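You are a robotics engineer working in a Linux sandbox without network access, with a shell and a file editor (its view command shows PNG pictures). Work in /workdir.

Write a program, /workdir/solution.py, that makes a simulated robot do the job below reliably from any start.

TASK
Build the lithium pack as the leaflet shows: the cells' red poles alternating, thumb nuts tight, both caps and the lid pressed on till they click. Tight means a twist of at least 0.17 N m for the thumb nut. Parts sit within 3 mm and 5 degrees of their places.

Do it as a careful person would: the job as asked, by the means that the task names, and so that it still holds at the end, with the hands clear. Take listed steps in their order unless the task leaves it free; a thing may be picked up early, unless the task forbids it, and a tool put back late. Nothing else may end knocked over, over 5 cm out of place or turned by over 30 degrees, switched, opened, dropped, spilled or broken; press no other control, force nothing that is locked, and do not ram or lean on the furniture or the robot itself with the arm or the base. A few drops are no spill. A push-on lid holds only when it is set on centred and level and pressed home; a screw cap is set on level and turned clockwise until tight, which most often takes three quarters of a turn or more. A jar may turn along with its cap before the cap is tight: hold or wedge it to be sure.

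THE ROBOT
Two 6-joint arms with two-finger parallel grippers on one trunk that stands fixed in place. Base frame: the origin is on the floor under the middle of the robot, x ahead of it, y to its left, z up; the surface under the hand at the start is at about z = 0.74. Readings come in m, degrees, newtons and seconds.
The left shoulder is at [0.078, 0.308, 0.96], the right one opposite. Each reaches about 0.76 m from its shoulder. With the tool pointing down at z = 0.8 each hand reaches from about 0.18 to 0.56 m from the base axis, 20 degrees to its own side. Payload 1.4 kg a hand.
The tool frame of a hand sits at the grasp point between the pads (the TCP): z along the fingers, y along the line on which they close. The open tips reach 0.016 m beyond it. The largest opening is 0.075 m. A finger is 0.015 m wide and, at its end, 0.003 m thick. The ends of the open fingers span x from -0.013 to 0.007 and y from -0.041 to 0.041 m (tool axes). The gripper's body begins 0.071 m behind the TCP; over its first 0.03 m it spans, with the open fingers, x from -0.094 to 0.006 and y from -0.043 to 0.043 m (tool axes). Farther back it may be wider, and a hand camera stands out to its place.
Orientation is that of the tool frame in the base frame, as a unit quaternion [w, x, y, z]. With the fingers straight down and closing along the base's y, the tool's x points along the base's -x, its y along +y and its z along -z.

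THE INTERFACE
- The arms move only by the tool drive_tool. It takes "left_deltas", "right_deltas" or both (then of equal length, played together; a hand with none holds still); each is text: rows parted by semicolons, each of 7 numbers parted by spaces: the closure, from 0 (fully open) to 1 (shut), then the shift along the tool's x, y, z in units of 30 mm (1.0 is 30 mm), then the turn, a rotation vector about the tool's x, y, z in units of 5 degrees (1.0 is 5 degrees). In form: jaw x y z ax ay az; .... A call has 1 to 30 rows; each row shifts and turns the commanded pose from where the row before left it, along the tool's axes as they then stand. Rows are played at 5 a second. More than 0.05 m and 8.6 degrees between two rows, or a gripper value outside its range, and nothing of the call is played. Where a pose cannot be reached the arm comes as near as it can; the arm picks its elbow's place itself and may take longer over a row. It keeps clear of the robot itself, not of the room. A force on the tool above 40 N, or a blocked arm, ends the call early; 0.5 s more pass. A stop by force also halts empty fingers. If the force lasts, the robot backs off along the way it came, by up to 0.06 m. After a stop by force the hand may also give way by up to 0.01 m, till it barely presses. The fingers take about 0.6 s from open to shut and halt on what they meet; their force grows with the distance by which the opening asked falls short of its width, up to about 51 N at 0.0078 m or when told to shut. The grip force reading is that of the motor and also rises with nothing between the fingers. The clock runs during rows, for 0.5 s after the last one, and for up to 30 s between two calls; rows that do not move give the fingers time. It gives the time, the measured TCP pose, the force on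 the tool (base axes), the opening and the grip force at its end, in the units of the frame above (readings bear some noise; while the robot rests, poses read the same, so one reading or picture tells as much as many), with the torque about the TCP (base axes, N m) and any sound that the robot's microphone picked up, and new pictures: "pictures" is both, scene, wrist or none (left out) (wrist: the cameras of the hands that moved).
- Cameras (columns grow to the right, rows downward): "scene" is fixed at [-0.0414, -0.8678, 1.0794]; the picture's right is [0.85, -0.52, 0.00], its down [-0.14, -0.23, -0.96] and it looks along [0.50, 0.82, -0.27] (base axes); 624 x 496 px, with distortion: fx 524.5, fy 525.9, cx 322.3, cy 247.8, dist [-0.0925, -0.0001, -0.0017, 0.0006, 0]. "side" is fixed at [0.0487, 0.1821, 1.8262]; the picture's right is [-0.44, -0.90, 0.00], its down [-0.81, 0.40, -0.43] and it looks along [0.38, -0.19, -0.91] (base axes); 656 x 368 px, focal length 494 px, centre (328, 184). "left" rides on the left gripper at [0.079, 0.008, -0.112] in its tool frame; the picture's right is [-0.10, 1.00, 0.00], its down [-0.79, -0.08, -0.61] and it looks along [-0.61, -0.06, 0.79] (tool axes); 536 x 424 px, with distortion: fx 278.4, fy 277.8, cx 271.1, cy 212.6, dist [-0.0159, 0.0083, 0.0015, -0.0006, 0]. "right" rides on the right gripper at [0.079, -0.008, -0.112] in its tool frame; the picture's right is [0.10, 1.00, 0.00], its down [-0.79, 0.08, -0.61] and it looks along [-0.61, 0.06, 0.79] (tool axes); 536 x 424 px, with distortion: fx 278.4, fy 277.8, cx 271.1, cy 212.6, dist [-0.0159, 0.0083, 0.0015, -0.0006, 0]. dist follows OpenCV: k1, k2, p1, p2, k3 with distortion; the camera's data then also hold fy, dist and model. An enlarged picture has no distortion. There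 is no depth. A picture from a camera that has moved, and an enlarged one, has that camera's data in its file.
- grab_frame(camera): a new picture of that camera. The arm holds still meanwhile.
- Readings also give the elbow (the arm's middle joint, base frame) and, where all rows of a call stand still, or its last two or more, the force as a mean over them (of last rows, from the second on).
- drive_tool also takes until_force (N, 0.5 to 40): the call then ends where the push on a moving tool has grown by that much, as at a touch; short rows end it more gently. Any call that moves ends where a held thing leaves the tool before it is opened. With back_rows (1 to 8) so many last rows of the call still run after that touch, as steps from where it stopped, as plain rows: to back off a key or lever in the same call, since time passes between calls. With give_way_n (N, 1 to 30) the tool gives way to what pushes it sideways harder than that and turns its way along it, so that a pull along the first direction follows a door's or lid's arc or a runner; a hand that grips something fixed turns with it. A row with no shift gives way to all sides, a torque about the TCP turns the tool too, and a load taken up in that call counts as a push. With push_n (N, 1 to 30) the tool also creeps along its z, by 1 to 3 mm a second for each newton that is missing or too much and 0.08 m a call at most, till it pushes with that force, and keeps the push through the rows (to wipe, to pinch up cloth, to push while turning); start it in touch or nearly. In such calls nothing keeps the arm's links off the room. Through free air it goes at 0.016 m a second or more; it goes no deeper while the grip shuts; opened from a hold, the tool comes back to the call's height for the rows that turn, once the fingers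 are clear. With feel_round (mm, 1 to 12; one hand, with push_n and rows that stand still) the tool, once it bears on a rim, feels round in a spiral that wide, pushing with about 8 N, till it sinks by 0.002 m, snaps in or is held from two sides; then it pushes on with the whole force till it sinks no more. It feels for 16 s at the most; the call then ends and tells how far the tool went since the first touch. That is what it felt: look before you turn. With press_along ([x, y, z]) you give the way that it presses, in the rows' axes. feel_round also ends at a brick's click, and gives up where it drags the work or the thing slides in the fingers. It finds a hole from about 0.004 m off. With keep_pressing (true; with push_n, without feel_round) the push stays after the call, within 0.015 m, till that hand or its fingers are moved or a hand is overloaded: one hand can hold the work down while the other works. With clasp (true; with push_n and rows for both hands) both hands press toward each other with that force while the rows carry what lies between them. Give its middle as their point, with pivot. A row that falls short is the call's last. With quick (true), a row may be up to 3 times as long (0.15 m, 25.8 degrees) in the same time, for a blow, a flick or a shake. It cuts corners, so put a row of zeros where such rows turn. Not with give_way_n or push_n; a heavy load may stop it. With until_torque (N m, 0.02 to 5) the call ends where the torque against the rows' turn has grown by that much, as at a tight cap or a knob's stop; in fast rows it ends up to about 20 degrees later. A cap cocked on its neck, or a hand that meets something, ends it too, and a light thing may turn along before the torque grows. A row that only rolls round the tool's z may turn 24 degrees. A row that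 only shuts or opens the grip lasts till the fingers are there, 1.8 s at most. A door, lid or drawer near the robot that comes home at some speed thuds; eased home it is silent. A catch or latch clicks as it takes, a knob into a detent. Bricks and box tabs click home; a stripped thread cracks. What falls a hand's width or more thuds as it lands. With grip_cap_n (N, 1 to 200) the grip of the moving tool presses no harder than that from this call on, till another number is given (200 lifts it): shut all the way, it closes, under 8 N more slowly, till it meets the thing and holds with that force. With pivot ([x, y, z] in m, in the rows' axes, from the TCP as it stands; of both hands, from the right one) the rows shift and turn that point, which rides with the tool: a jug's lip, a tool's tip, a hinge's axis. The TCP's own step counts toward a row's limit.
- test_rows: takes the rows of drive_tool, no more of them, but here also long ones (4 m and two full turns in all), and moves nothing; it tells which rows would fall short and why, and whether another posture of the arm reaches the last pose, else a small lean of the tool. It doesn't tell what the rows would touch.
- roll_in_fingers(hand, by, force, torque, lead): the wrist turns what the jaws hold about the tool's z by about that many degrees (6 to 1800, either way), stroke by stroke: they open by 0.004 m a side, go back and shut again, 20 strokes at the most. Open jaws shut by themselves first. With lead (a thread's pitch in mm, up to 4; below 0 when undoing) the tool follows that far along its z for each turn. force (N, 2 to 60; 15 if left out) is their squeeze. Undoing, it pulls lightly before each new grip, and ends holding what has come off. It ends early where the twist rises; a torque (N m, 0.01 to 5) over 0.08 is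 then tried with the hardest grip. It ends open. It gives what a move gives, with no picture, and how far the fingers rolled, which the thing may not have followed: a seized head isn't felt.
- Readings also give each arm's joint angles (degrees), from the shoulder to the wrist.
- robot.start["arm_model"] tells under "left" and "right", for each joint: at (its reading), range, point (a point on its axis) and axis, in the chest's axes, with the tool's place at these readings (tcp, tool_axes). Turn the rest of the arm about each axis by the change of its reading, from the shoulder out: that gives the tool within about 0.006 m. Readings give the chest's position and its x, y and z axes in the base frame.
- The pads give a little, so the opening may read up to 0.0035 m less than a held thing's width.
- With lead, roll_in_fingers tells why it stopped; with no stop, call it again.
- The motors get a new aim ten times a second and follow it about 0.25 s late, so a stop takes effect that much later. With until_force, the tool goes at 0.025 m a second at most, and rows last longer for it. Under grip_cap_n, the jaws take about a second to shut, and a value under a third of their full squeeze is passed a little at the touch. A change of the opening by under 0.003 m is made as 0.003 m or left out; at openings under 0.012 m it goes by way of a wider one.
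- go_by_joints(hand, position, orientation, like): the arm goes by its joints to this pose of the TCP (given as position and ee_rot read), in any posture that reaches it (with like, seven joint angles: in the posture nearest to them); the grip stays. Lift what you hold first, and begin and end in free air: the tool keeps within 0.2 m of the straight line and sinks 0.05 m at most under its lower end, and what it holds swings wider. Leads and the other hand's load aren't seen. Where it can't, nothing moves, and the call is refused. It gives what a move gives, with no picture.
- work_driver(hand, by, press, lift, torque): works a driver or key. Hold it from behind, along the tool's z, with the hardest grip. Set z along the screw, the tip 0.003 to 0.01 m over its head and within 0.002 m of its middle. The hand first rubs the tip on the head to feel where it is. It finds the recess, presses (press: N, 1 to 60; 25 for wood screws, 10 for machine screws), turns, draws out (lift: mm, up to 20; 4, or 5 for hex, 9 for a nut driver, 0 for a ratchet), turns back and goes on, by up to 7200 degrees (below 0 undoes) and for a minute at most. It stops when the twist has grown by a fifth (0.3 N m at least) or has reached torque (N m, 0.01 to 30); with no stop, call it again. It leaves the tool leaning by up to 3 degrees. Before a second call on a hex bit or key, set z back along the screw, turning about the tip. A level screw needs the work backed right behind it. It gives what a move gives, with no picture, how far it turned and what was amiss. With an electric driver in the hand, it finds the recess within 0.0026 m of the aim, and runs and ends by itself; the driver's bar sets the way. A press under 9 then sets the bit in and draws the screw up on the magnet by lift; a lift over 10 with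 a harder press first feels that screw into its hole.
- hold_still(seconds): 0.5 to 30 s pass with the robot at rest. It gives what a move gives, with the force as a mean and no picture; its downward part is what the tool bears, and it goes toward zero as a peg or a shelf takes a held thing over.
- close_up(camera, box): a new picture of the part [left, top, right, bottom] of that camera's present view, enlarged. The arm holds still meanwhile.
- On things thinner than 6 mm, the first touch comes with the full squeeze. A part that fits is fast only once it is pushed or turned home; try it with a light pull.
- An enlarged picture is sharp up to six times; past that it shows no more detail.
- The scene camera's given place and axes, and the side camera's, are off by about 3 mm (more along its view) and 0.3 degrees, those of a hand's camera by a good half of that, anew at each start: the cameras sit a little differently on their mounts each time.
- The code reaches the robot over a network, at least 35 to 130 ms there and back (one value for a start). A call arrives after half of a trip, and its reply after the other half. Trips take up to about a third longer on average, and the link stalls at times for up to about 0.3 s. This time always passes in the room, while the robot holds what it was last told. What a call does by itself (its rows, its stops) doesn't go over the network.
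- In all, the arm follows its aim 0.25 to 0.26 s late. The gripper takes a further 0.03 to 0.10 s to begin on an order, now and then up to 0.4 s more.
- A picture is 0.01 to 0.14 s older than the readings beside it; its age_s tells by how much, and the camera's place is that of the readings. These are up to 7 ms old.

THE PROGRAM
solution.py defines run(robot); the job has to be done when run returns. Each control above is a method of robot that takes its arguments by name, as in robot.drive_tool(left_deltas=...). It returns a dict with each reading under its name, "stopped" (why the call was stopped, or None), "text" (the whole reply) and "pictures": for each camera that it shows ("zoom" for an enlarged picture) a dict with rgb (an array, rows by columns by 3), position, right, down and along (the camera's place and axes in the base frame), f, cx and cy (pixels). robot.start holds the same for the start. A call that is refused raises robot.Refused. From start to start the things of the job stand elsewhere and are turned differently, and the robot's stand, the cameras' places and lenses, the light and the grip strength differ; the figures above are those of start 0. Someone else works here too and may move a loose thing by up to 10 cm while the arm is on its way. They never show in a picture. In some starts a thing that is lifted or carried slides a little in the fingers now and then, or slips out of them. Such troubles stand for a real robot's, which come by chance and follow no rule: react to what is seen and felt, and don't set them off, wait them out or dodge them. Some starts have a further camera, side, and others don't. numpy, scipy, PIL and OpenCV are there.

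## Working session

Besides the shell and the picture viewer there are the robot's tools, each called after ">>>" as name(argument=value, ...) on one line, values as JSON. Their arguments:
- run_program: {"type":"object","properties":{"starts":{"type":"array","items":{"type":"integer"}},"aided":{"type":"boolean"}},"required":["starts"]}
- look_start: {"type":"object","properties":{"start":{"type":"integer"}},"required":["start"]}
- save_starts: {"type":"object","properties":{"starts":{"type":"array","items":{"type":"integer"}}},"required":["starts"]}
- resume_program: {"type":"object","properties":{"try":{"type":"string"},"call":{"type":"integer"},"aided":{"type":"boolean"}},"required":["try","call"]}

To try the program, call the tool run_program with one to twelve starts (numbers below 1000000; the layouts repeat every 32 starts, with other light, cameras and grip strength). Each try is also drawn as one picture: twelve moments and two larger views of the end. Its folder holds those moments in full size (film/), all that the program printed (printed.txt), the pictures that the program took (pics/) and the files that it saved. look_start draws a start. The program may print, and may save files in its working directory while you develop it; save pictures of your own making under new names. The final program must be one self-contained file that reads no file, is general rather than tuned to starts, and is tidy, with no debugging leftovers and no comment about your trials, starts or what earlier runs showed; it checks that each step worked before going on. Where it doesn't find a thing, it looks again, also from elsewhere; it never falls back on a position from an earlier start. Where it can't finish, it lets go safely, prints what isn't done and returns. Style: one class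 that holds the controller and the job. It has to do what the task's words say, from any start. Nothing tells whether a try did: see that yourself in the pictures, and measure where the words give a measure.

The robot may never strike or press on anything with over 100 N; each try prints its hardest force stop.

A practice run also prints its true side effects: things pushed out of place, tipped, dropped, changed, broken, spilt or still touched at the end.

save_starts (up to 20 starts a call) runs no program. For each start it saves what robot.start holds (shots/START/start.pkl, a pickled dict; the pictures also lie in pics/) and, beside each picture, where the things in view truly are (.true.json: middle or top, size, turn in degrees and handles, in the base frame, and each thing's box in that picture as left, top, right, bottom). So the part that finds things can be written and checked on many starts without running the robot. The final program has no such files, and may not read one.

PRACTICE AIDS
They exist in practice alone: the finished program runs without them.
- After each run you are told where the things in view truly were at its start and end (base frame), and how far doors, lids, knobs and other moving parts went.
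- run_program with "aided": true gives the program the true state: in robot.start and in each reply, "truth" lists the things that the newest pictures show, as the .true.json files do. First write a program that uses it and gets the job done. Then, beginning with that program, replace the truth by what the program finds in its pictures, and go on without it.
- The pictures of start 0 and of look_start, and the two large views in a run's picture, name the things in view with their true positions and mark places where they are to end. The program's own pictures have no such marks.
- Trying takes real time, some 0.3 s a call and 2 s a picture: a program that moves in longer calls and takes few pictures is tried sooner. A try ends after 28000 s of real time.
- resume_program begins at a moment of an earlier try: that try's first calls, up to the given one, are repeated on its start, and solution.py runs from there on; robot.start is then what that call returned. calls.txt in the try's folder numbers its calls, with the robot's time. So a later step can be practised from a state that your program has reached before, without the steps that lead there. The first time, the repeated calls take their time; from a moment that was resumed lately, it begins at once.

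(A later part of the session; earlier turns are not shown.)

>>> run_program(starts=[32,33,34,35,36,37,38,39])

```text
start 32: the program ran to its end; ended at 3608 s after 3364 calls; force stops 0; side effects: none; picture: runs/032_start32/film.png
truly, at the start (base frame, m): cell case middle [0.519, -0.096, 0.774], turned -17.0 degrees; lithium cell middle [0.314, 0.438, 0.798], turned 137.0 degrees; lithium cell middle [0.318, 0.1, 0.798], turned 85.0 degrees; lithium cell middle [0.332, 0.303, 0.798], turned 111.0 degrees; lithium cell middle [0.652, 0.307, 0.798], turned -144.0 degrees; air spacer middle [0.462, 0.273, 0.779], turned -89.0 degrees; air spacer middle [0.464, 0.218, 0.779], turned -89.0 degrees; air spacer middle [0.465, 0.163, 0.779], turned -89.0 degrees; bus bar middle [0.314, -0.076, 0.747], turned -120.0 degrees; bus bar middle [0.366, -0.344, 0.747], turned -146.0 degrees; bus bar middle [0.457, -0.28, 0.747], turned 169.0 degrees; thumb nut middle [0.483, 0.092, 0.752], turned 167.0 degrees; thumb nut middle [0.467, -0.342, 0.752], turned 57.0 degrees; thumb nut middle [0.293, -0.362, 0.752], turned 134.0 degrees; thumb nut middle [0.375, 0.0, 0.752], turned 110.0 degrees; thumb nut middle [0.288, -0.212, 0.752], turned -7.0 degrees
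truly, at the end (base frame, m): cell case middle [0.329, -0.051, 0.774], turned -92.0 degrees; lithium cell middle [0.328, -0.077, 0.803], turned -92.0 degrees; lithium cell middle [0.33, -0.025, 0.803], turned 88.0 degrees; lithium cell middle [0.331, 0.023, 0.803], turned -92.0 degrees; lithium cell middle [0.327, -0.125, 0.803], turned 88.0 degrees; air spacer middle [0.33, -0.001, 0.776], turned -92.0 degrees; air spacer middle [0.328, -0.051, 0.776], turned -92.0 degrees; air spacer middle [0.328, -0.101, 0.776], turned 88.0 degrees; bus bar middle [0.356, -0.001, 0.857], turned 89.0 degrees; bus bar middle [0.353, -0.101, 0.857], turned -92.0 degrees; bus bar middle [0.304, -0.05, 0.857], turned -91.0 degrees; thumb nut middle [0.356, 0.023, 0.867], turned -52.0 degrees; thumb nut middle [0.304, -0.025, 0.867], turned 153.0 degrees; thumb nut middle [0.353, -0.077, 0.867], turned -111.0 degrees; thumb nut middle [0.303, -0.075, 0.867], turned 141.0 degrees; thumb nut middle [0.354, -0.027, 0.867], turned 81.0 degrees
gave up black cap at (75, -25)

start 33: the program ran to its end; ended at 2128 s after 1588 calls; force stops 0; side effects: pack lid is still touched; picture: runs/032_start33/film.png
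truly, at the start (base frame, m): cell case middle [0.284, 0.125, 0.774], turned 180.0 degrees; lithium cell middle [0.244, -0.002, 0.798], turned -102.0 degrees; lithium cell middle [0.223, 0.246, 0.798], turned 171.0 degrees; lithium cell middle [0.285, 0.439, 0.798], turned 52.0 degrees; lithium cell middle [0.461, 0.119, 0.798], turned -127.0 degrees; air spacer middle [0.491, 0.404, 0.779], turned -111.0 degrees; air spacer middle [0.471, 0.352, 0.779], turned -111.0 degrees; air spacer middle [0.452, 0.301, 0.779], turned -111.0 degrees; bus bar middle [0.286, -0.232, 0.747], turned 93.0 degrees; bus bar middle [0.214, -0.129, 0.747], turned 112.0 degrees; bus bar middle [0.225, -0.386, 0.747], turned 169.0 degrees; thumb nut middle [0.527, -0.006, 0.752], turned -96.0 degrees; thumb nut middle [0.52, -0.209, 0.752], turned 101.0 degrees; thumb nut middle [0.281, -0.308, 0.752], turned 80.0 degrees; thumb nut middle [0.386, 0.026, 0.752], turned -173.0 degrees; thumb nut middle [0.455, -0.104, 0.752], turned 110.0 degrees
truly, at the end (base frame, m): cell case middle [0.278, 0.096, 0.774], turned 170.0 degrees; lithium cell middle [0.272, -0.073, 0.758], turned 100.0 degrees; lithium cell middle [0.205, 0.109, 0.803], turned 170.0 degrees; lithium cell middle [0.252, 0.1, 0.803], turned -11.0 degrees; lithium cell middle [0.301, 0.091, 0.803], turned 170.0 degrees; air spacer middle [0.228, 0.104, 0.776], turned 170.0 degrees; air spacer middle [0.277, 0.096, 0.776], turned 170.0 degrees; air spacer middle [0.327, 0.087, 0.776], turned 170.0 degrees; bus bar middle [0.271, 0.072, 0.857], turned -9.0 degrees; bus bar middle [0.214, -0.129, 0.747], turned 112.0 degrees; bus bar middle [0.233, 0.129, 0.857], turned 169.0 degrees; thumb nut middle [0.209, 0.134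, 0.864], turned 179.0 degrees; thumb nut middle [0.257, 0.125, 0.867], turned -5.0 degrees; thumb nut middle [0.199, 0.084, 0.867], turned 12.0 degrees; thumb nut middle [0.298, 0.067, 0.867], turned 144.0 degrees; thumb nut middle [0.249, 0.075, 0.867], turned 28.0 degrees
gave up cell at (75, 0)
gave up red cap at (-75, -25)
gave up lid at (0, 0)
    try: fn()
         ~~^^
  File "/workdir/chaos.py", line 55, in build
    s.persist(s.clear_hands)
    ~~~~~~~~~^^^^^^^^^^^^^^^
  File "/workdir/pack.py", line 1774, in persist
    raise RuntimeError(trouble or "a part is missing or out of reach")
RuntimeError: the lid is not where it should be

start 34: the program ran to its end; ended at 1789 s after 1417 calls; force stops 0; side effects: none; picture: runs/032_start34/film.png
truly, at the start (base frame, m): cell case middle [0.459, 0.048, 0.774], turned -89.0 degrees; lithium cell middle [0.325, 0.456, 0.798], turned -109.0 degrees; lithium cell middle [0.405, 0.311, 0.798], turned -118.0 degrees; lithium cell middle [0.32, 0.29, 0.798], turned -168.0 degrees; lithium cell middle [0.303, 0.156, 0.798], turned -16.0 degrees; air spacer middle [0.542, 0.364, 0.779], turned -100.0 degrees; air spacer middle [0.532, 0.31, 0.779], turned -100.0 degrees; air spacer middle [0.523, 0.256, 0.779], turned -100.0 degrees; bus bar middle [0.405, -0.21, 0.747], turned 25.0 degrees; bus bar middle [0.307, -0.228, 0.747], turned 3.0 degrees; bus bar middle [0.297, -0.401, 0.747], turned 33.0 degrees; thumb nut middle [0.607, 0.076, 0.752], turned 154.0 degrees; thumb nut middle [0.417, -0.276, 0.752], turned -150.0 degrees; thumb nut middle [0.557, 0.13, 0.752], turned -137.0 degrees; thumb nut middle [0.441, -0.117, 0.752], turned -164.0 degrees; thumb nut middle [0.373,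 -0.098, 0.752], turned 178.0 degrees
truly, at the end (base frame, m): cell case middle [0.339, 0.047, 0.774], turned -88.0 degrees; lithium cell middle [0.337, 0.121, 0.803], turned -88.0 degrees; lithium cell middle [0.395, 0.198, 0.758], turned -113.0 degrees; lithium cell middle [0.34, 0.022, 0.803], turned -88.0 degrees; lithium cell middle [0.339, 0.073, 0.803], turned 92.0 degrees; air spacer middle [0.339, 0.047, 0.776], turned -88.0 degrees; air spacer middle [0.34, -0.003, 0.776], turned -88.0 degrees; air spacer middle [0.338, 0.097, 0.776], turned -88.0 degrees; bus bar middle [0.315, 0.047, 0.857], turned 92.0 degrees; bus bar middle [0.33, -0.037, 0.815], turned -64.0 degrees; bus bar middle [0.363, 0.098, 0.857], turned 92.0 degrees; thumb nut middle [0.365, 0.023, 0.867], turned -36.0 degrees; thumb nut middle [0.313, 0.071, 0.867], turned -64.0 degrees; thumb nut middle [0.362, 0.123, 0.867], turned -12.0 degrees; thumb nut middle [0.363, 0.073, 0.867], turned -33.0 degrees; thumb nut middle [0.391, -0.122, 0.751], turned -168.0 degrees
gave up cell at (75, 0)
gave up lid at (0, 0)

start 35: the program ran to its end; ended at 1630 s after 1296 calls; force stops 0; side effects: none; picture: runs/032_start35/film.png
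truly, at the start (base frame, m): cell case middle [0.521, 0.017, 0.774], turned -100.0 degrees; lithium cell middle [0.542, 0.179, 0.798], turned -66.0 degrees; lithium cell middle [0.36, 0.255, 0.798], turned 103.0 degrees; lithium cell middle [0.543, 0.476, 0.798], turned -39.0 degrees; lithium cell middle [0.372, 0.405, 0.798], turned -162.0 degrees; air spacer middle [0.529, 0.38, 0.779], turned -85.0 degrees; air spacer middle [0.533, 0.326, 0.779], turned -85.0 degrees; air spacer middle [0.538, 0.271, 0.779], turned -85.0 degrees; bus bar middle [0.343, -0.092, 0.747], turned -27.0 degrees; bus bar middle [0.419, -0.515, 0.747], turned -129.0 degrees; bus bar middle [0.293, -0.396, 0.747], turned -170.0 degrees; thumb nut middle [0.419, 0.167, 0.752], turned 12.0 degrees; thumb nut middle [0.486, -0.165, 0.752], turned -9.0 degrees; thumb nut middle [0.439, -0.19, 0.752], turned 100.0 degrees; thumb nut middle [0.291, -0.267, 0.752], turned -121.0 degrees; thumb nut middle [0.639, -0.217, 0.752], turned 49.0 degrees
truly, at the end (base frame, m): cell case middle [0.344, 0.003, 0.774], turned -100.0 degrees; lithium cell middle [0.34, -0.022, 0.803], turned -100.0 degrees; lithium cell middle [0.349, 0.028, 0.803], turned 80.0 degrees; lithium cell middle [0.331, -0.07, 0.803], turned 80.0 degrees; lithium cell middle [0.357, 0.076, 0.803], turned -100.0 degrees; air spacer middle [0.353, 0.052, 0.776], turned -100.0 degrees; air spacer middle [0.336, -0.046, 0.776], turned -100.0 degrees; air spacer middle [0.343, 0.003, 0.776], turned -100.0 degrees; bus bar middle [0.32, 0.007, 0.857], turned -100.0 degrees; bus bar middle [0.566, -0.157, 0.747], turned -68.0 degrees; bus bar middle [0.36, -0.051, 0.857], turned 80.0 degrees; thumb nut middle [0.382, 0.072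, 0.867], turned -139.0 degrees; thumb nut middle [0.324, 0.032, 0.867], turned 71.0 degrees; thumb nut middle [0.282, -0.003, 0.752], turned 15.0 degrees; thumb nut middle [0.373, 0.023, 0.867], turned 23.0 degrees; thumb nut middle [0.364, -0.026, 0.867], turned -13.0 degrees

start 36: the program ran to its end; ended at 1193 s after 848 calls; force stops 0; side effects: pack red cap is still touched; picture: runs/032_start36/film.png
truly, at the start (base frame, m): cell case middle [0.34, 0.124, 0.774], turned 70.0 degrees; lithium cell middle [0.457, 0.495, 0.798], turned -79.0 degrees; lithium cell middle [0.308, 0.318, 0.798], turned 81.0 degrees; lithium cell middle [0.206, 0.313, 0.798], turned 17.0 degrees; lithium cell middle [0.233, 0.504, 0.798], turned -110.0 degrees; air spacer middle [0.508, 0.409, 0.779], turned -91.0 degrees; air spacer middle [0.507, 0.354, 0.779], turned -91.0 degrees; air spacer middle [0.506, 0.299, 0.779], turned -91.0 degrees; bus bar middle [0.342, -0.136, 0.747], turned 106.0 degrees; bus bar middle [0.274, -0.342, 0.747], turned 121.0 degrees; bus bar middle [0.206, -0.175, 0.747], turned 94.0 degrees; thumb nut middle [0.236, -0.11, 0.752], turned 97.0 degrees; thumb nut middle [0.291, -0.202, 0.752], turned 111.0 degrees; thumb nut middle [0.362, -0.039, 0.752], turned -112.0 degrees; thumb nut middle [0.269, -0.043, 0.752], turned -66.0 degrees; thumb nut middle [0.183, -0.047, 0.752], turned -47.0 degrees
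truly, at the end (base frame, m): cell case middle [0.34, 0.124, 0.774], turned 70.0 degrees; lithium cell middle [0.332, 0.101, 0.803], turned -110.0 degrees; lithium cell middle [0.315, 0.054, 0.803], turned 72.0 degrees; lithium cell middle [0.365, 0.195, 0.803], turned -110.0 degrees; lithium cell middle [0.349, 0.147, 0.803], turned 70.0 degrees; air spacer middle [0.341, 0.124, 0.776], turned -110.0 degrees; air spacer middle [0.323, 0.078, 0.776], turned -110.0 degrees; air spacer middle [0.357, 0.171, 0.776], turned -110.0 degrees; bus bar middle [0.333, 0.18, 0.857], turned 72.0 degrees; bus bar middle [0.301, 0.086, 0.857], turned 71.0 degrees; bus bar middle [0.363, 0.115, 0.857], turned -109.0 degrees; thumb nut middle [0.291, 0.062, 0.867], turned 9.0 degrees; thumb nut middle [0.325, 0.156, 0.867], turned 54.0 degrees; thumb nut middle [0.308, 0.109, 0.867], turned 96.0 degrees; thumb nut middle [0.355, 0.092, 0.867], turned -163.0 degrees; thumb nut middle [0.342, 0.203, 0.867], turned 65.0 degrees
gave up red cap at (-75, -25)
                                                            ~~~~~~~~~~~~^^^^^^^
  File "/workdir/pack.py", line 1569, in turn_of
    turn = heading(grip.poses[thing.grasp] @ thing.pose)
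                              ^^^^^^^^^^^
AttributeError: 'types.SimpleNamespace' object has no attribute 'grasp'

start 37: the program ran to its end; ended at 2939 s after 2997 calls; force stops 0; side effects: pack red cap is still touched; picture: runs/032_start37/film.png
truly, at the start (base frame, m): cell case middle [0.55, -0.065, 0.774], turned 81.0 degrees; lithium cell middle [0.368, 0.01, 0.798], turned -133.0 degrees; lithium cell middle [0.376, 0.119, 0.798], turned 175.0 degrees; lithium cell middle [0.553, 0.365, 0.798], turned 60.0 degrees; lithium cell middle [0.483, 0.255, 0.798], turned 30.0 degrees; air spacer middle [0.698, 0.24, 0.779], turned -106.0 degrees; air spacer middle [0.684, 0.187, 0.779], turned -106.0 degrees; air spacer middle [0.669, 0.134, 0.779], turned -106.0 degrees; bus bar middle [0.357, -0.219, 0.747], turned -133.0 degrees; bus bar middle [0.352, -0.107, 0.747], turned 140.0 degrees; bus bar middle [0.362, -0.519, 0.747], turned 42.0 degrees; thumb nut middle [0.485, -0.379, 0.752], turned 116.0 degrees; thumb nut middle [0.438, -0.068, 0.752], turned -70.0 degrees; thumb nut middle [0.407, -0.311, 0.752], turned 123.0 degrees; thumb nut middle [0.622, -0.207, 0.752], turned 54.0 degrees; thumb nut middle [0.338, -0.341, 0.752], turned -139.0 degrees
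truly, at the end (base frame, m): cell case middle [0.381, -0.062, 0.774], turned 96.0 degrees; lithium cell middle [0.651, 0.065, 0.758], turned 174.0 degrees; lithium cell middle [0.389, -0.136, 0.803], turned 96.0 degrees; lithium cell middle [0.566, -0.134, 0.758], turned -46.0 degrees; lithium cell middle [0.379, -0.038, 0.803], turned 96.0 degrees; air spacer middle [0.715, 0.253, 0.779], turned -104.0 degrees; air spacer middle [0.704, 0.215, 0.779], turned -104.0 degrees; air spacer middle [0.735, 0.165, 0.77], turned -104.0 degrees; bus bar middle [0.357, -0.219, 0.747], turned -133.0 degrees; bus bar middle [0.423, -0.26, 0.747], turned 159.0 degrees; bus bar middle [0.362, -0.519, 0.747], turned 42.0 degrees; thumb nut middle [0.431, -0.313, 0.752], turned -32.0 degrees; thumb nut middle [0.386, 0.022, 0.757], turned -67.0 degrees; thumb nut middle [0.364, -0.139, 0.867], turned 122.0 degrees; thumb nut middle [0.354, -0.04, 0.867], turned 42.0 degrees; thumb nut middle [0.506, 0.063, 0.751], turned -15.0 degrees
gave up spacer at (-50, 0)
gave up spacer at (0, 0)
gave up spacer at (50, 0)
gave up cell at (-25, 0)
gave up cell at (75, 0)
/workdir/devrun.py:27: RuntimeWarning: invalid value encountered in arcsin
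  if hasattr(a,'take'): return f'[{a.hand.name} {a.thing.name} tilt {np.degrees(np.arcsin(-a.take[2,0])):.0f} g{a.grasp} cost {a.cost:.1f} skew {twist(a.skew)[3:]/DEG} spot {None if a.spot is None else np.round(a.spot.reshape(-1,4,4)[-1,:2,3],3).tolist()}]'
gave up red cap at (-75, -25)
                                                            ~~~~~~~~~~~~^^^^^^^
  File "/workdir/pack.py", line 1569, in turn_of
    turn = heading(grip.poses[thing.grasp] @ thing.pose)
                              ^^^^^^^^^^^
AttributeError: 'types.SimpleNamespace' object has no attribute 'grasp'

start 38: the program ran to its end; ended at 1355 s after 984 calls; force stops 0; side effects: none; picture: runs/032_start38/film.png
truly, at the start (base frame, m): cell case middle [0.389, 0.156, 0.774], turned 178.0 degrees; lithium cell middle [0.529, 0.549, 0.798], turned -70.0 degrees; lithium cell middle [0.359, 0.263, 0.798], turned -75.0 degrees; lithium cell middle [0.424, 0.556, 0.798], turned -70.0 degrees; lithium cell middle [0.379, 0.393, 0.798], turned 105.0 degrees; air spacer middle [0.598, 0.387, 0.779], turned -111.0 degrees; air spacer middle [0.579, 0.335, 0.779], turned -111.0 degrees; air spacer middle [0.56, 0.284, 0.779], turned -111.0 degrees; bus bar middle [0.651, -0.027, 0.747], turned -100.0 degrees; bus bar middle [0.438, 0.013, 0.747], turned -112.0 degrees; bus bar middle [0.338, -0.321, 0.747], turned 93.0 degrees; thumb nut middle [0.542, 0.077, 0.752], turned 153.0 degrees; thumb nut middle [0.572, -0.298, 0.752], turned 121.0 degrees; thumb nut middle [0.533, -0.005, 0.752], turned -163.0 degrees; thumb nut middle [0.329, -0.004, 0.752], turned -15.0 degrees; thumb nut middle [0.353, -0.244, 0.752], turned -6.0 degrees
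truly, at the end (base frame, m): cell case middle [0.389, 0.157, 0.774], turned 178.0 degrees; lithium cell middle [0.315, 0.159, 0.803], turned -2.0 degrees; lithium cell middle [0.365, 0.157, 0.803], turned 179.0 degrees; lithium cell middle [0.415, 0.156, 0.803], turned -2.0 degrees; lithium cell middle [0.465, 0.154, 0.803], turned 178.0 degrees; air spacer middle [0.39, 0.156, 0.776], turned 179.0 degrees; air spacer middle [0.44, 0.155, 0.776], turned -2.0 degrees; air spacer middle [0.34, 0.158, 0.776], turned 178.0 degrees; bus bar middle [0.339, 0.134, 0.857], turned 179.0 degrees; bus bar middle [0.439, 0.131, 0.857], turned 178.0 degrees; bus bar middle [0.391, 0.181, 0.857], turned 178.0 degrees; thumb nut middle [0.364, 0.132, 0.867], turned -126.0 degrees; thumb nut middle [0.365, 0.182, 0.867], turned -36.0 degrees; thumb nut middle [0.414, 0.131, 0.867], turned 7.0 degrees; thumb nut middle [0.314, 0.134, 0.867], turned -82.0 degrees; thumb nut middle [0.415, 0.181, 0.867], turned -99.0 degrees

start 39: the program ran to its end; ended at 3133 s after 2038 calls; force stops 1, the hardest at 40 N; side effects: pack spacer1 on the floor; pack cell0 is still touched; pack lid is still touched; picture: runs/032_start39/film.png
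truly, at the start (base frame, m): cell case middle [0.513, -0.045, 0.774], turned -8.0 degrees; lithium cell middle [0.327, 0.13, 0.798], turned 41.0 degrees; lithium cell middle [0.463, 0.106, 0.798], turned -127.0 degrees; lithium cell middle [0.382, 0.237, 0.798], turned -113.0 degrees; lithium cell middle [0.408, 0.492, 0.798], turned -135.0 degrees; air spacer middle [0.517, 0.317, 0.779], turned -79.0 degrees; air spacer middle [0.527, 0.263, 0.779], turned -79.0 degrees; air spacer middle [0.537, 0.209, 0.779], turned -79.0 degrees; bus bar middle [0.314, -0.213, 0.747], turned 89.0 degrees; bus bar middle [0.596, -0.191, 0.747], turned -104.0 degrees; bus bar middle [0.302, -0.317, 0.747], turned -103.0 degrees; thumb nut middle [0.393, -0.375, 0.752], turned -161.0 degrees; thumb nut middle [0.304, 0.012, 0.752], turned 11.0 degrees; thumb nut middle [0.377, -0.087, 0.752], turned -97.0 degrees; thumb nut middle [0.361, -0.304, 0.752], turned 121.0 degrees; thumb nut middle [0.373, -0.449, 0.752], turned -79.0 degrees
truly, at the end (base frame, m): cell case middle [0.269, 0.004, 0.774], turned -66.0 degrees; lithium cell middle [0.096, 0.062, 0.18], turned -132.0 degrees; lithium cell middle [0.289, -0.032, 0.815], turned 12.0 degrees; lithium cell middle [0.373, 0.166, 0.758], turned -20.0 degrees; lithium cell middle [0.39, -0.07, 0.798], turned -2.0 degrees; air spacer middle [0.249, 0.05, 0.776], turned -66.0 degrees; air spacer middle [0.026, 0.665, 0.006], turned -154.0 degrees; air spacer middle [0.262, 0.0, 0.751], turned -153.0 degrees; bus bar middle [0.314, -0.213, 0.747], turned 89.0 degrees; bus bar middle [0.596, -0.191, 0.747], turned -104.0 degrees; bus bar middle [0.302, -0.317, 0.747], turned -103.0 degrees; thumb nut middle [0.393, -0.375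, 0.752], turned -161.0 degrees; thumb nut middle [0.33, 0.273, 0.751], turned 108.0 degrees; thumb nut middle [0.378, -0.221, 0.752], turned -153.0 degrees; thumb nut middle [0.361, -0.304, 0.752], turned 121.0 degrees; thumb nut middle [0.373, -0.449, 0.752], turned -79.0 degrees
gave up spacer at (0, 0)
gave up spacer at (50, 0)
gave up cell at (-75, 0)
gave up cell at (25, 0)
gave up cell at (-25, 0)
gave up cell at (75, 0)
gave up lid at (0, 0)
y: fn()
         ~~^^
  File "/workdir/chaos.py", line 55, in build
    s.persist(s.clear_hands)
    ~~~~~~~~~^^^^^^^^^^^^^^^
  File "/workdir/pack.py", line 1774, in persist
    raise RuntimeError(trouble or "a part is missing or out of reach")
RuntimeError: something lies on the spot on the table
```

```bash
cd /workdir; ls; ls runs | tail -20; wc -l src/*.py
```

```text
__pycache__
chaos.py
dev.py
dev_solution.py
devrun.py
e1.py
e2.py
e3.py
e4.py
ed.py
ev.py
kin.py
lab
lg.sh
make.sh
mont.py
off.py
pack.py
pack_v1.py
pics
runs
shots
sl.sh
solution.py
src
src_v1
src_v2
st.py
start0
t1.py
t10.py
t11.py
t12.py
t13.py
t14.py
t2.py
t20.py
t21.py
t22.py
t23.py
t3.py
t30.py
t31.py
t32.py
t33.py
t34.py
t35.py
t36.py
t37.py
t38.py
t39.py
t4.py
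t40.py
t41.py
t42.py
t43.py
t44.py
t45.py
t5.py
t6.py
t7.py
t8.py
t9.py
tmp
027_start2
028_start10
028_start11
028_start12
028_start13
028_start14
028_start15
028_start8
028_start9
029_start11
030_start11
031_start11
032_start32
032_start33
032_start34
032_start35
032_start36
032_start37
032_start38
032_start39
   136 src/10_head.py
    41 src/20_colour.py
   176 src/30_shapes.py
    94 src/35_job.py
   122 src/40_picture.py
   491 src/60_class.py
   174 src/70_motion.py
   192 src/75_plan.py
   372 src/80_job.py
     3 src/90_run.py
  1801 total
```

```bash
cd /workdir; cat src/80_job.py
```

```text
    # ------------------------------------------------------------ looking again

    def look_at(self, point):
        """Takes a picture of a point from a viewpoint chosen by chance among the easy ones."""
        yaws, tilts, ranges = np.array(list(product(np.arange(-90, 91, 30) * DEG, np.arange(0, 46, 15) * DEG, (0.24, 0.3, 0.36)))).T
        views = []
        for hand in self.hands:
            x, y, _ = point - hand.base
            poses = (planar(*point, np.arctan2(y, x) + yaws) @ rigid(turn=-tilts[:, None] * Y) @ DOWN
                     @ rigid(-hand.mount[:3, 3] - np.outer(ranges, (-0.3, 0, 0.95))))
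            good = (leeway(self.reach(hand, poses)) > 3 * DEG) & (self.clearance(poses, hand_balls(WIDEST)) > 0.03) & (poses[:, 2, 3] > TABLE + 0.15)
            costs = 6 * ranges + tilts + 4 * norm(poses[:, :3, 3] - hand.pose[:3, 3], axis=1) + self.dice.uniform(0, 1.5, len(poses))
            views += [Record(cost=cost, hand=hand, pose=pose) for cost, pose in zip(costs[good], poses[good])]
        if views:
            best = min(views, key=by_cost)
            self.employ(best.hand)
            self.set_jaws(best.hand, WIDEST)
            self.travel(best.hand, best.pose)
            return self.look(best.hand)

    def search(self, wanted):
        """Looks for missing things wherever they are likeliest: near their last trace, and where no picture has shown the table."""
        spots = np.stack(np.meshgrid(np.arange(self.table[0, 0] - 0.02, 0.7, 0.02), np.arange(-0.7, 0.7, 0.02), TABLE), -1)[:, :, 0]
        odds = 0.2 + (abs(spots[..., 1] - self.table[:, 1].mean()) < np.ptp(self.table[:, 1]) / 2 + 0.05)
        for trace in [thing.trace for thing in wanted if not thing.known and thing.trace is not None]:
            odds += 100 * np.exp(-norm(spots[..., :2] - trace, axis=2) / 0.06)
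        for _ in range(20):
            if all(thing.known for thing in wanted):
                return
            point = spots.reshape(-1, 3)[cv2.GaussianBlur(odds, (0, 0), 1.5).argmax()]
            view = self.look_at(point)
            odds *= np.where(norm(spots - point, axis=2) < 0.05, 0.6, 1)
            if view:
                seen = apply(inv(view.hand.camera), spots)
                hidden, inside = pick(self.widen(self.hidden(view, None, False), 8), project(view.lens, seen))
                odds *= np.where(inside & ~hidden & (norm(seen, axis=2) < 0.45), 0.2, 1)
        for thing in wanted:
            thing.trace = None

    def watch(self, hand, thing):
        """Takes a picture in which a thing has to show, unless it is hidden."""
        for _ in range(2):
            view = self.look(hand)
            if thing.known and not thing.misses:
                return view
        if thing.parent is None or thing.misses > 5 and thing.parent not in self.hands:
            self.forget(thing)
        raise RuntimeError(f"the {thing.kind} is not where it should be")

    def line_up(self, hand, thing, target, slack, point=np.eye(4)):
        """Nudges and looks in turn until the tool is at a pose that depends on what is seen."""
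        for _ in range(4):
            self.settle(hand, target(), slack, point)
            self.watch(hand, thing)
            if self.near(hand, target(), 1.3 * slack, point):
                return
        if not self.near(hand, target(), slack + 3 * MM, point):
            raise RuntimeError(f"the {hand.name} hand does not line up on the {thing.kind}")

    # ------------------------------------------------------------ taking and putting

    def take(self, move):
        """Grips a thing, having made sure by sight that it is still there and the fingers are free."""
        hand, thing, grip = move.hand, move.thing, GRIPS[move.thing.kind]
        width, skew, planned = grip.widths[move.grasp], twist(inv(move.take) @ move.skew @ move.take), self.world(thing)
        opening = opening_for(thing.kind, width, move.skew)

        def grasp(height=0.0):
            return raised(self.world(thing) @ move.skew @ move.take, height)

        self.tried.append(grasp())
        self.employ(hand)
        self.set_jaws(hand, opening)
        self.travel(hand, self.above(hand, grasp(grip.bite + LIFT), 0.012))
        view = self.watch(hand, thing)
        if thing.kind == "cell" and not thing.parent:
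            self.face(thing, [view])
        shift = twist(inv(planned) @ self.world(thing))
        if norm(shift[:3]) > 0.015 or norm(shift[3:]) > 10 * DEG or self.clearance(grasp()[None], hand_balls(opening), [thing])[0] < -MM:
            raise RuntimeError(f"things have moved round the {thing.kind}")
        self.line_up(hand, thing, lambda: grasp(grip.bite + 0.006), 1.5 * MM)
        self.glide(hand, grasp())
        self.line_up(hand, thing, grasp, 1.2 * MM)
        self.set_jaws(hand, 0)
        if abs(hand.opening + MM - width) > 0.004 + 0.005 * grip.hinged[move.grasp] + 0.03 * norm(skew[3:]):
            self.set_jaws(hand, max(opening, hand.opening + 0.008))
            self.glide(hand, grasp(grip.bite + LIFT))
            if not thing.parent:
                self.forget(thing)
            raise RuntimeError(f"the fingers missed the {thing.kind}")
        if norm(skew) > 0.01:
            self.attach(thing, hand, inv(move.take), adjoint(move.take) @ (scatter(3, 1, 3, 2, 3, 2) + np.outer(skew, skew) / 9) @ adjoint(move.take).T)
        else:
            kept = np.array([1, 0, 1, 0, 1, thing.kind in ROUND])
            self.hand_over(thing, hand, inv(move.take), kept, scatter(0.3, 0.2, 0.3, 0.4, 0.5, 0.3), move.take)
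        hand.held, thing.grasp = thing, move.grasp

    def lift(self, hand, height):
        """Takes up the held thing's weight, goes straight up and sees that it comes along."""
        hand.weight = GRIPS[hand.held.kind].weight
        self.glide(hand, self.above(hand, self.tool_at(hand, hand.wanted), height))
        self.watch(hand, hand.held)

    def release(self, hand, parent, level=None):
        """Lets the held thing's weight down and opens the fingers; it then rests upright, or as in a given pose."""
        thing = hand.held
        self.relax(hand)
        if level is None:
            level = (inv(parent.pose) if parent else np.eye(4)) @ self.world(thing)
            level = planar(*level[:2, 3], level[2, 3] if parent else TABLE, heading(level))
        self.set_jaws(hand, opening_for(thing.kind, GRIPS[thing.kind].widths[thing.grasp]))
        self.hand_over(thing, parent, level, np.array([1, 1, parent is not None, 0, 0, 1]),
                       scatter(0.6, 0.6, 0.6 * bool(parent), 0.3, 0.3, 1), rigid(turn=-twist(level)[3:]))
        hand.held = None

    def withdraw(self, hand, thing):
        """Draws the open fingers clear of a thing and sees that it stays."""
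        self.glide(hand, self.above(hand, hand.pose, GRIPS[thing.kind].bite + LIFT))
        self.watch(hand, thing)

    def set_down(self, move):
        """Puts the held thing on a free spot of the table."""
        hand, thing = move.hand, move.thing
        spot = move.spot @ move.put @ inv(GRIPS[thing.kind].poses[move.grasp]) @ self.turn_of(thing)
        self.travel(hand, raised(spot, 0.025) @ inv(thing.pose))
        self.look(hand)
        if any(apart(thing.kind, spot, other.kind, self.world(other)) < 0.005 for other in self.others(thing)):
            raise RuntimeError("the spot on the table is taken")
        self.settle(hand, raised(spot, 0.006) @ inv(thing.pose), 3 * MM, thing.pose)
        self.glide(hand, raised(spot, -0.004) @ inv(thing.pose), 0.005)
        if (self.world(thing) - spot)[2, 3] > 0.009:
            self.tried.append(hand.pose)
            self.lift(hand, 0.03)
            raise RuntimeError("something lies on the spot on the table")
        self.release(hand, None, spot)
        self.withdraw(hand, thing)

    @staticmethod
    def turn_of(thing):
        """Which of its like-looking turns a thing has in the fingers."""
        grip = GRIPS[thing.kind]
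        turn = heading(grip.poses[thing.grasp] @ thing.pose)
        return planar(0, 0, 0, turn if thing.kind in ROUND else np.round(turn / np.pi) * np.pi)

    def offset(self, seat, part):
        """How far a part is off a seat: sideways, upwards and by its tilt."""
        pose = inv(self.case.pose @ self.goal(seat)) @ self.world(part)
        return norm(pose[:2, 3]), pose[2, 3], np.arccos(min(pose[2, 2], 1))

    def insert(self, move, seat):
        """Lines the held part up over its seat and lowers it in; where it lands on the rim, it tries round about."""
        hand, part, grip = move.hand, move.thing, GRIPS[seat.kind]
        turn, aside = move.put @ inv(grip.poses[move.grasp]), np.zeros(3)

        def tool(height):
            return self.case.pose @ rigid(aside + height * Z) @ self.goal(seat) @ turn @ self.turn_of(part) @ inv(part.pose)

        self.tried.append(tool(0))
        self.travel(hand, self.above(hand, tool(grip.rise), 0.01))
        self.watch(hand, self.case)
        for aside in ROUND_ABOUT:
            self.line_up(hand, part, lambda: tool(grip.entry + HOVER), 0.6 * MM, part.pose)
            self.glide(hand, tool(max(grip.entry - 0.015, -0.004)), 0.005)
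            if self.offset(seat, part)[1] < grip.entry - 0.0035:
                seat.part, self.clicked = part, False
                return self.glide(hand, tool(-0.003))
            self.watch(hand, part)
        self.lift(hand, grip.rise - grip.entry)
        raise RuntimeError(f"the {part.kind} does not go in")

    def fasten(self, hand, seat):
        """Makes the part in a seat fast, lets go and checks how it sits."""
        part = seat.part
        if seat.kind == "nut":
            self.tighten(hand, seat)
        else:
            self.press_home(hand, seat)
            self.release(hand, self.case)
        self.withdraw(hand, part)
        self.inspect(seat)

    def inspect(self, seat):
        """A seat is done if its part is fast and in place; a part that is beside it or on its rim counts as loose again."""
        aside, up, tilt = self.offset(seat, seat.part)
        seat.done = seat.fast and aside < 4 * MM and up < 3 * MM and tilt < 5 * DEG
        if aside > 6 * MM or up > GRIPS[seat.kind].entry - 2 * MM:
            seat.part, seat.fast = None, False

    def press_home(self, hand, seat):
        """Presses a part down: a loose fit lightly, a push fit ever harder until it clicks."""
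        if seat.kind not in CLICKING:
            self.bear(hand, -3.0)
            seat.fast = True
        for force in (8, 14, 20, 24, 28):
            if not seat.fast:
                try:
                    self.bear(hand, -force)
                finally:
                    seat.fast = self.clicked

    def swing(self, hand, nut, tool, sense, widest, **options):
        """Turns the tool round a nut, clockwise for sense 1, as far as the arm can follow."""
        axis = rigid(self.world(nut)[:3, 3])
        tools = axis @ planar(0, 0, 0, -sense * np.arange(0, widest, 4) * DEG) @ inv(axis) @ tool
        path = self.reach(hand, tools)
        free = (leeway(path) > min(5 * DEG, leeway(path[0]) - DEG)) & (self.clearance(tools, hand_balls(hand.opening), [nut]) > -MM)
        return self.follow(hand, path[:2 + np.r_[free[2:], False].argmin()], **options)

    def tighten(self, hand, seat):
        """Screws a nut down stroke by stroke, until two strokes in a row end at the twist that makes it tight."""
        nut, stops = seat.part, 0

        def grasp():
            return planar(*self.world(nut)[:3, 3], heading(self.tool_at(hand, hand.wanted) @ inv(ON_NUT))) @ ON_NUT

        for _ in range(16):
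            stopped = self.swing(hand, nut, self.tool_at(hand, hand.wanted), 1, 250, until_torque=TIGHT)["stopped"]
            stops = stops + 1 if "torque" in str(stopped) else 0
            if hand.held:
                self.release(hand, self.case)
            else:
                self.set_jaws(hand, opening_for("nut", GRIPS["nut"].widths[0]))
            self.loosen(nut, scatter(0, 0, 0.7, 0, 0, 0))
            if stops == 2:
                seat.fast = True
                return
            self.swing(hand, nut, grasp(), -1, 60 if stops else 250)
            self.line_up(hand, nut, grasp, 1.5 * MM)
            self.set_jaws(hand, 0)

    # ------------------------------------------------------------ the job

    def carry(self, move):
        if not move.hand.held:
            grip, in_case = GRIPS[move.thing.kind], move.thing.parent is self.case
            self.take(move)
            self.lift(move.hand, max(grip.bite + LIFT, in_case * grip.rise))

    def shift(self, move):
        if np.isinf(move.cost):
            raise RuntimeError("there is no free spot in reach")
        if GRIPS[move.thing.kind].hinged[move.grasp]:
            return self.stand_up(move)
        self.carry(move)
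        self.set_down(move)

    def stand_up(self, move):
        """Hinges a flat cell up by its studs, lets go and looks how it stands."""
        hand, cell = move.hand, move.thing
        self.take(move)
        self.forget(cell)
        hand.held, cell.trace = None, move.spot[:2, 3]
        self.follow(hand, self.reach(hand, move.tools @ inv(move.tools[0]) @ hand.pose), 0.01)
        self.relax(hand)
        self.set_jaws(hand, WIDEST)
        self.glide(hand, self.above(hand, hand.pose, 0.03))
        self.look(hand)
        self.search([cell])

    def slide_case(self, move):
        hand = move.hand
        self.take(move)
        tools = move.spot @ inv(move.spot[0]) @ hand.pose
        self.follow(hand, self.reach(hand, tools), 0.012)
        self.settle(hand, tools[-1], 4 * MM, self.case.pose, 6 * DEG)
        self.release(hand, None)
        self.loosen(self.case, scatter(3, 3, 0, 0, 0, 2))
        self.withdraw(hand, self.case)

    def bring_case(self):
        """One step towards having the case where the hands reach all its seats; True once it is there."""
        move = self.plan_case()
        if move is None:
            return True
        if not move.blockers:
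            return self.slide_case(move)
        for thing in move.blockers:
            self.shift(self.relay(thing, keep_off=[("case", pose, 0.04) for pose in move.spot]))

    def make_room(self):
        """One step towards clearing away the small parts that the cells would hem in; True once there are none."""
        pack = [Record(kind="pack", parent=None, pose=self.case.pose)]
        for part in self.loose():
            if part.kind in SMALL and np.min(self.takes(part, self.loose(), pack)[0]) > np.min(self.takes(part, self.loose())[0]) + RELAY:
                move = self.relay(part)
                if np.isfinite(move.cost):
                    return self.shift(move)
        return True

    def fill(self, seat):
        """One step towards filling a seat; True once it is filled."""
        if seat.part:
            self.inspect(seat)
        move = None if seat.done else self.plan(seat)
        if seat.done:
            return True
        if move is None:
            if self.bring_case():
                for part in self.loose(seat.kind):
                    self.forget(part)
                self.search(self.of_kind(seat.kind))
        elif seat.part:
            self.take(move)
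            self.fasten(move.hand, seat)
        elif move.spot is None:
            self.carry(move)
            self.insert(move, seat)
            self.fasten(move.hand, seat)
        else:
            self.shift(move)
        return seat.done

    def empty(self, hand):
        """Lets go of what a hand holds: where it stands if it stands, else on a free spot of the table."""
        thing = hand.held
        self.drive(hand, np.zeros((2, 6)))
        if hand.opening < GRIPS[thing.kind].widths[thing.grasp] - 0.005:
            hand.held, hand.weight = None, 0.0
            self.forget(thing)
        elif thing is self.case or any(seat.part is thing for seat in self.seats):
            self.release(hand, None if thing is self.case else self.case)
            self.withdraw(hand, thing)
        else:
            self.shift(self.relay(thing))

    def recover(self):
        """Frees the hands after a mishap, and looks for what is lost."""
        for hand in self.hands:
            if hand.held:
                self.empty(hand)
            elif hand.jaw == 1:
                self.set_jaws(hand, hand.opening + 0.01)
        self.search([thing for thing in self.things if not thing.known and thing.trace is not None])

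    def persist(self, step, *arguments):
        """Repeats a step until it reports success, with a recovery after each mishap."""
        trouble = None
        for _ in range(14):
            try:
                if trouble:
                    self.recover()
                trouble = None
                if step(*arguments):
                    return
            except RuntimeError as error:
                trouble = error
        raise RuntimeError(trouble or "a part is missing or out of reach")

    def clear_hands(self):
        for hand in self.hands:
            if hand.held:
                self.empty(hand)
            self.park(hand)
        return True

    def build(self):
        try:
            self.survey()
            self.search(self.things)
            if not self.case.known:
                raise RuntimeError("the case is not to be found")
            self.persist(self.bring_case)
            self.persist(self.make_room)
            for seat in self.seats:
                self.persist(self.fill, seat)
        except (RuntimeError, self.robot.Refused) as error:
            print(f"Stopped, as {error}. Not done:", ", ".join(seat.name for seat in self.seats if not seat.done))
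        try:
            self.persist(self.clear_hands)
        except (RuntimeError, self.robot.Refused) as error:
            print(f"The hands are not clear, as {error}.")
```

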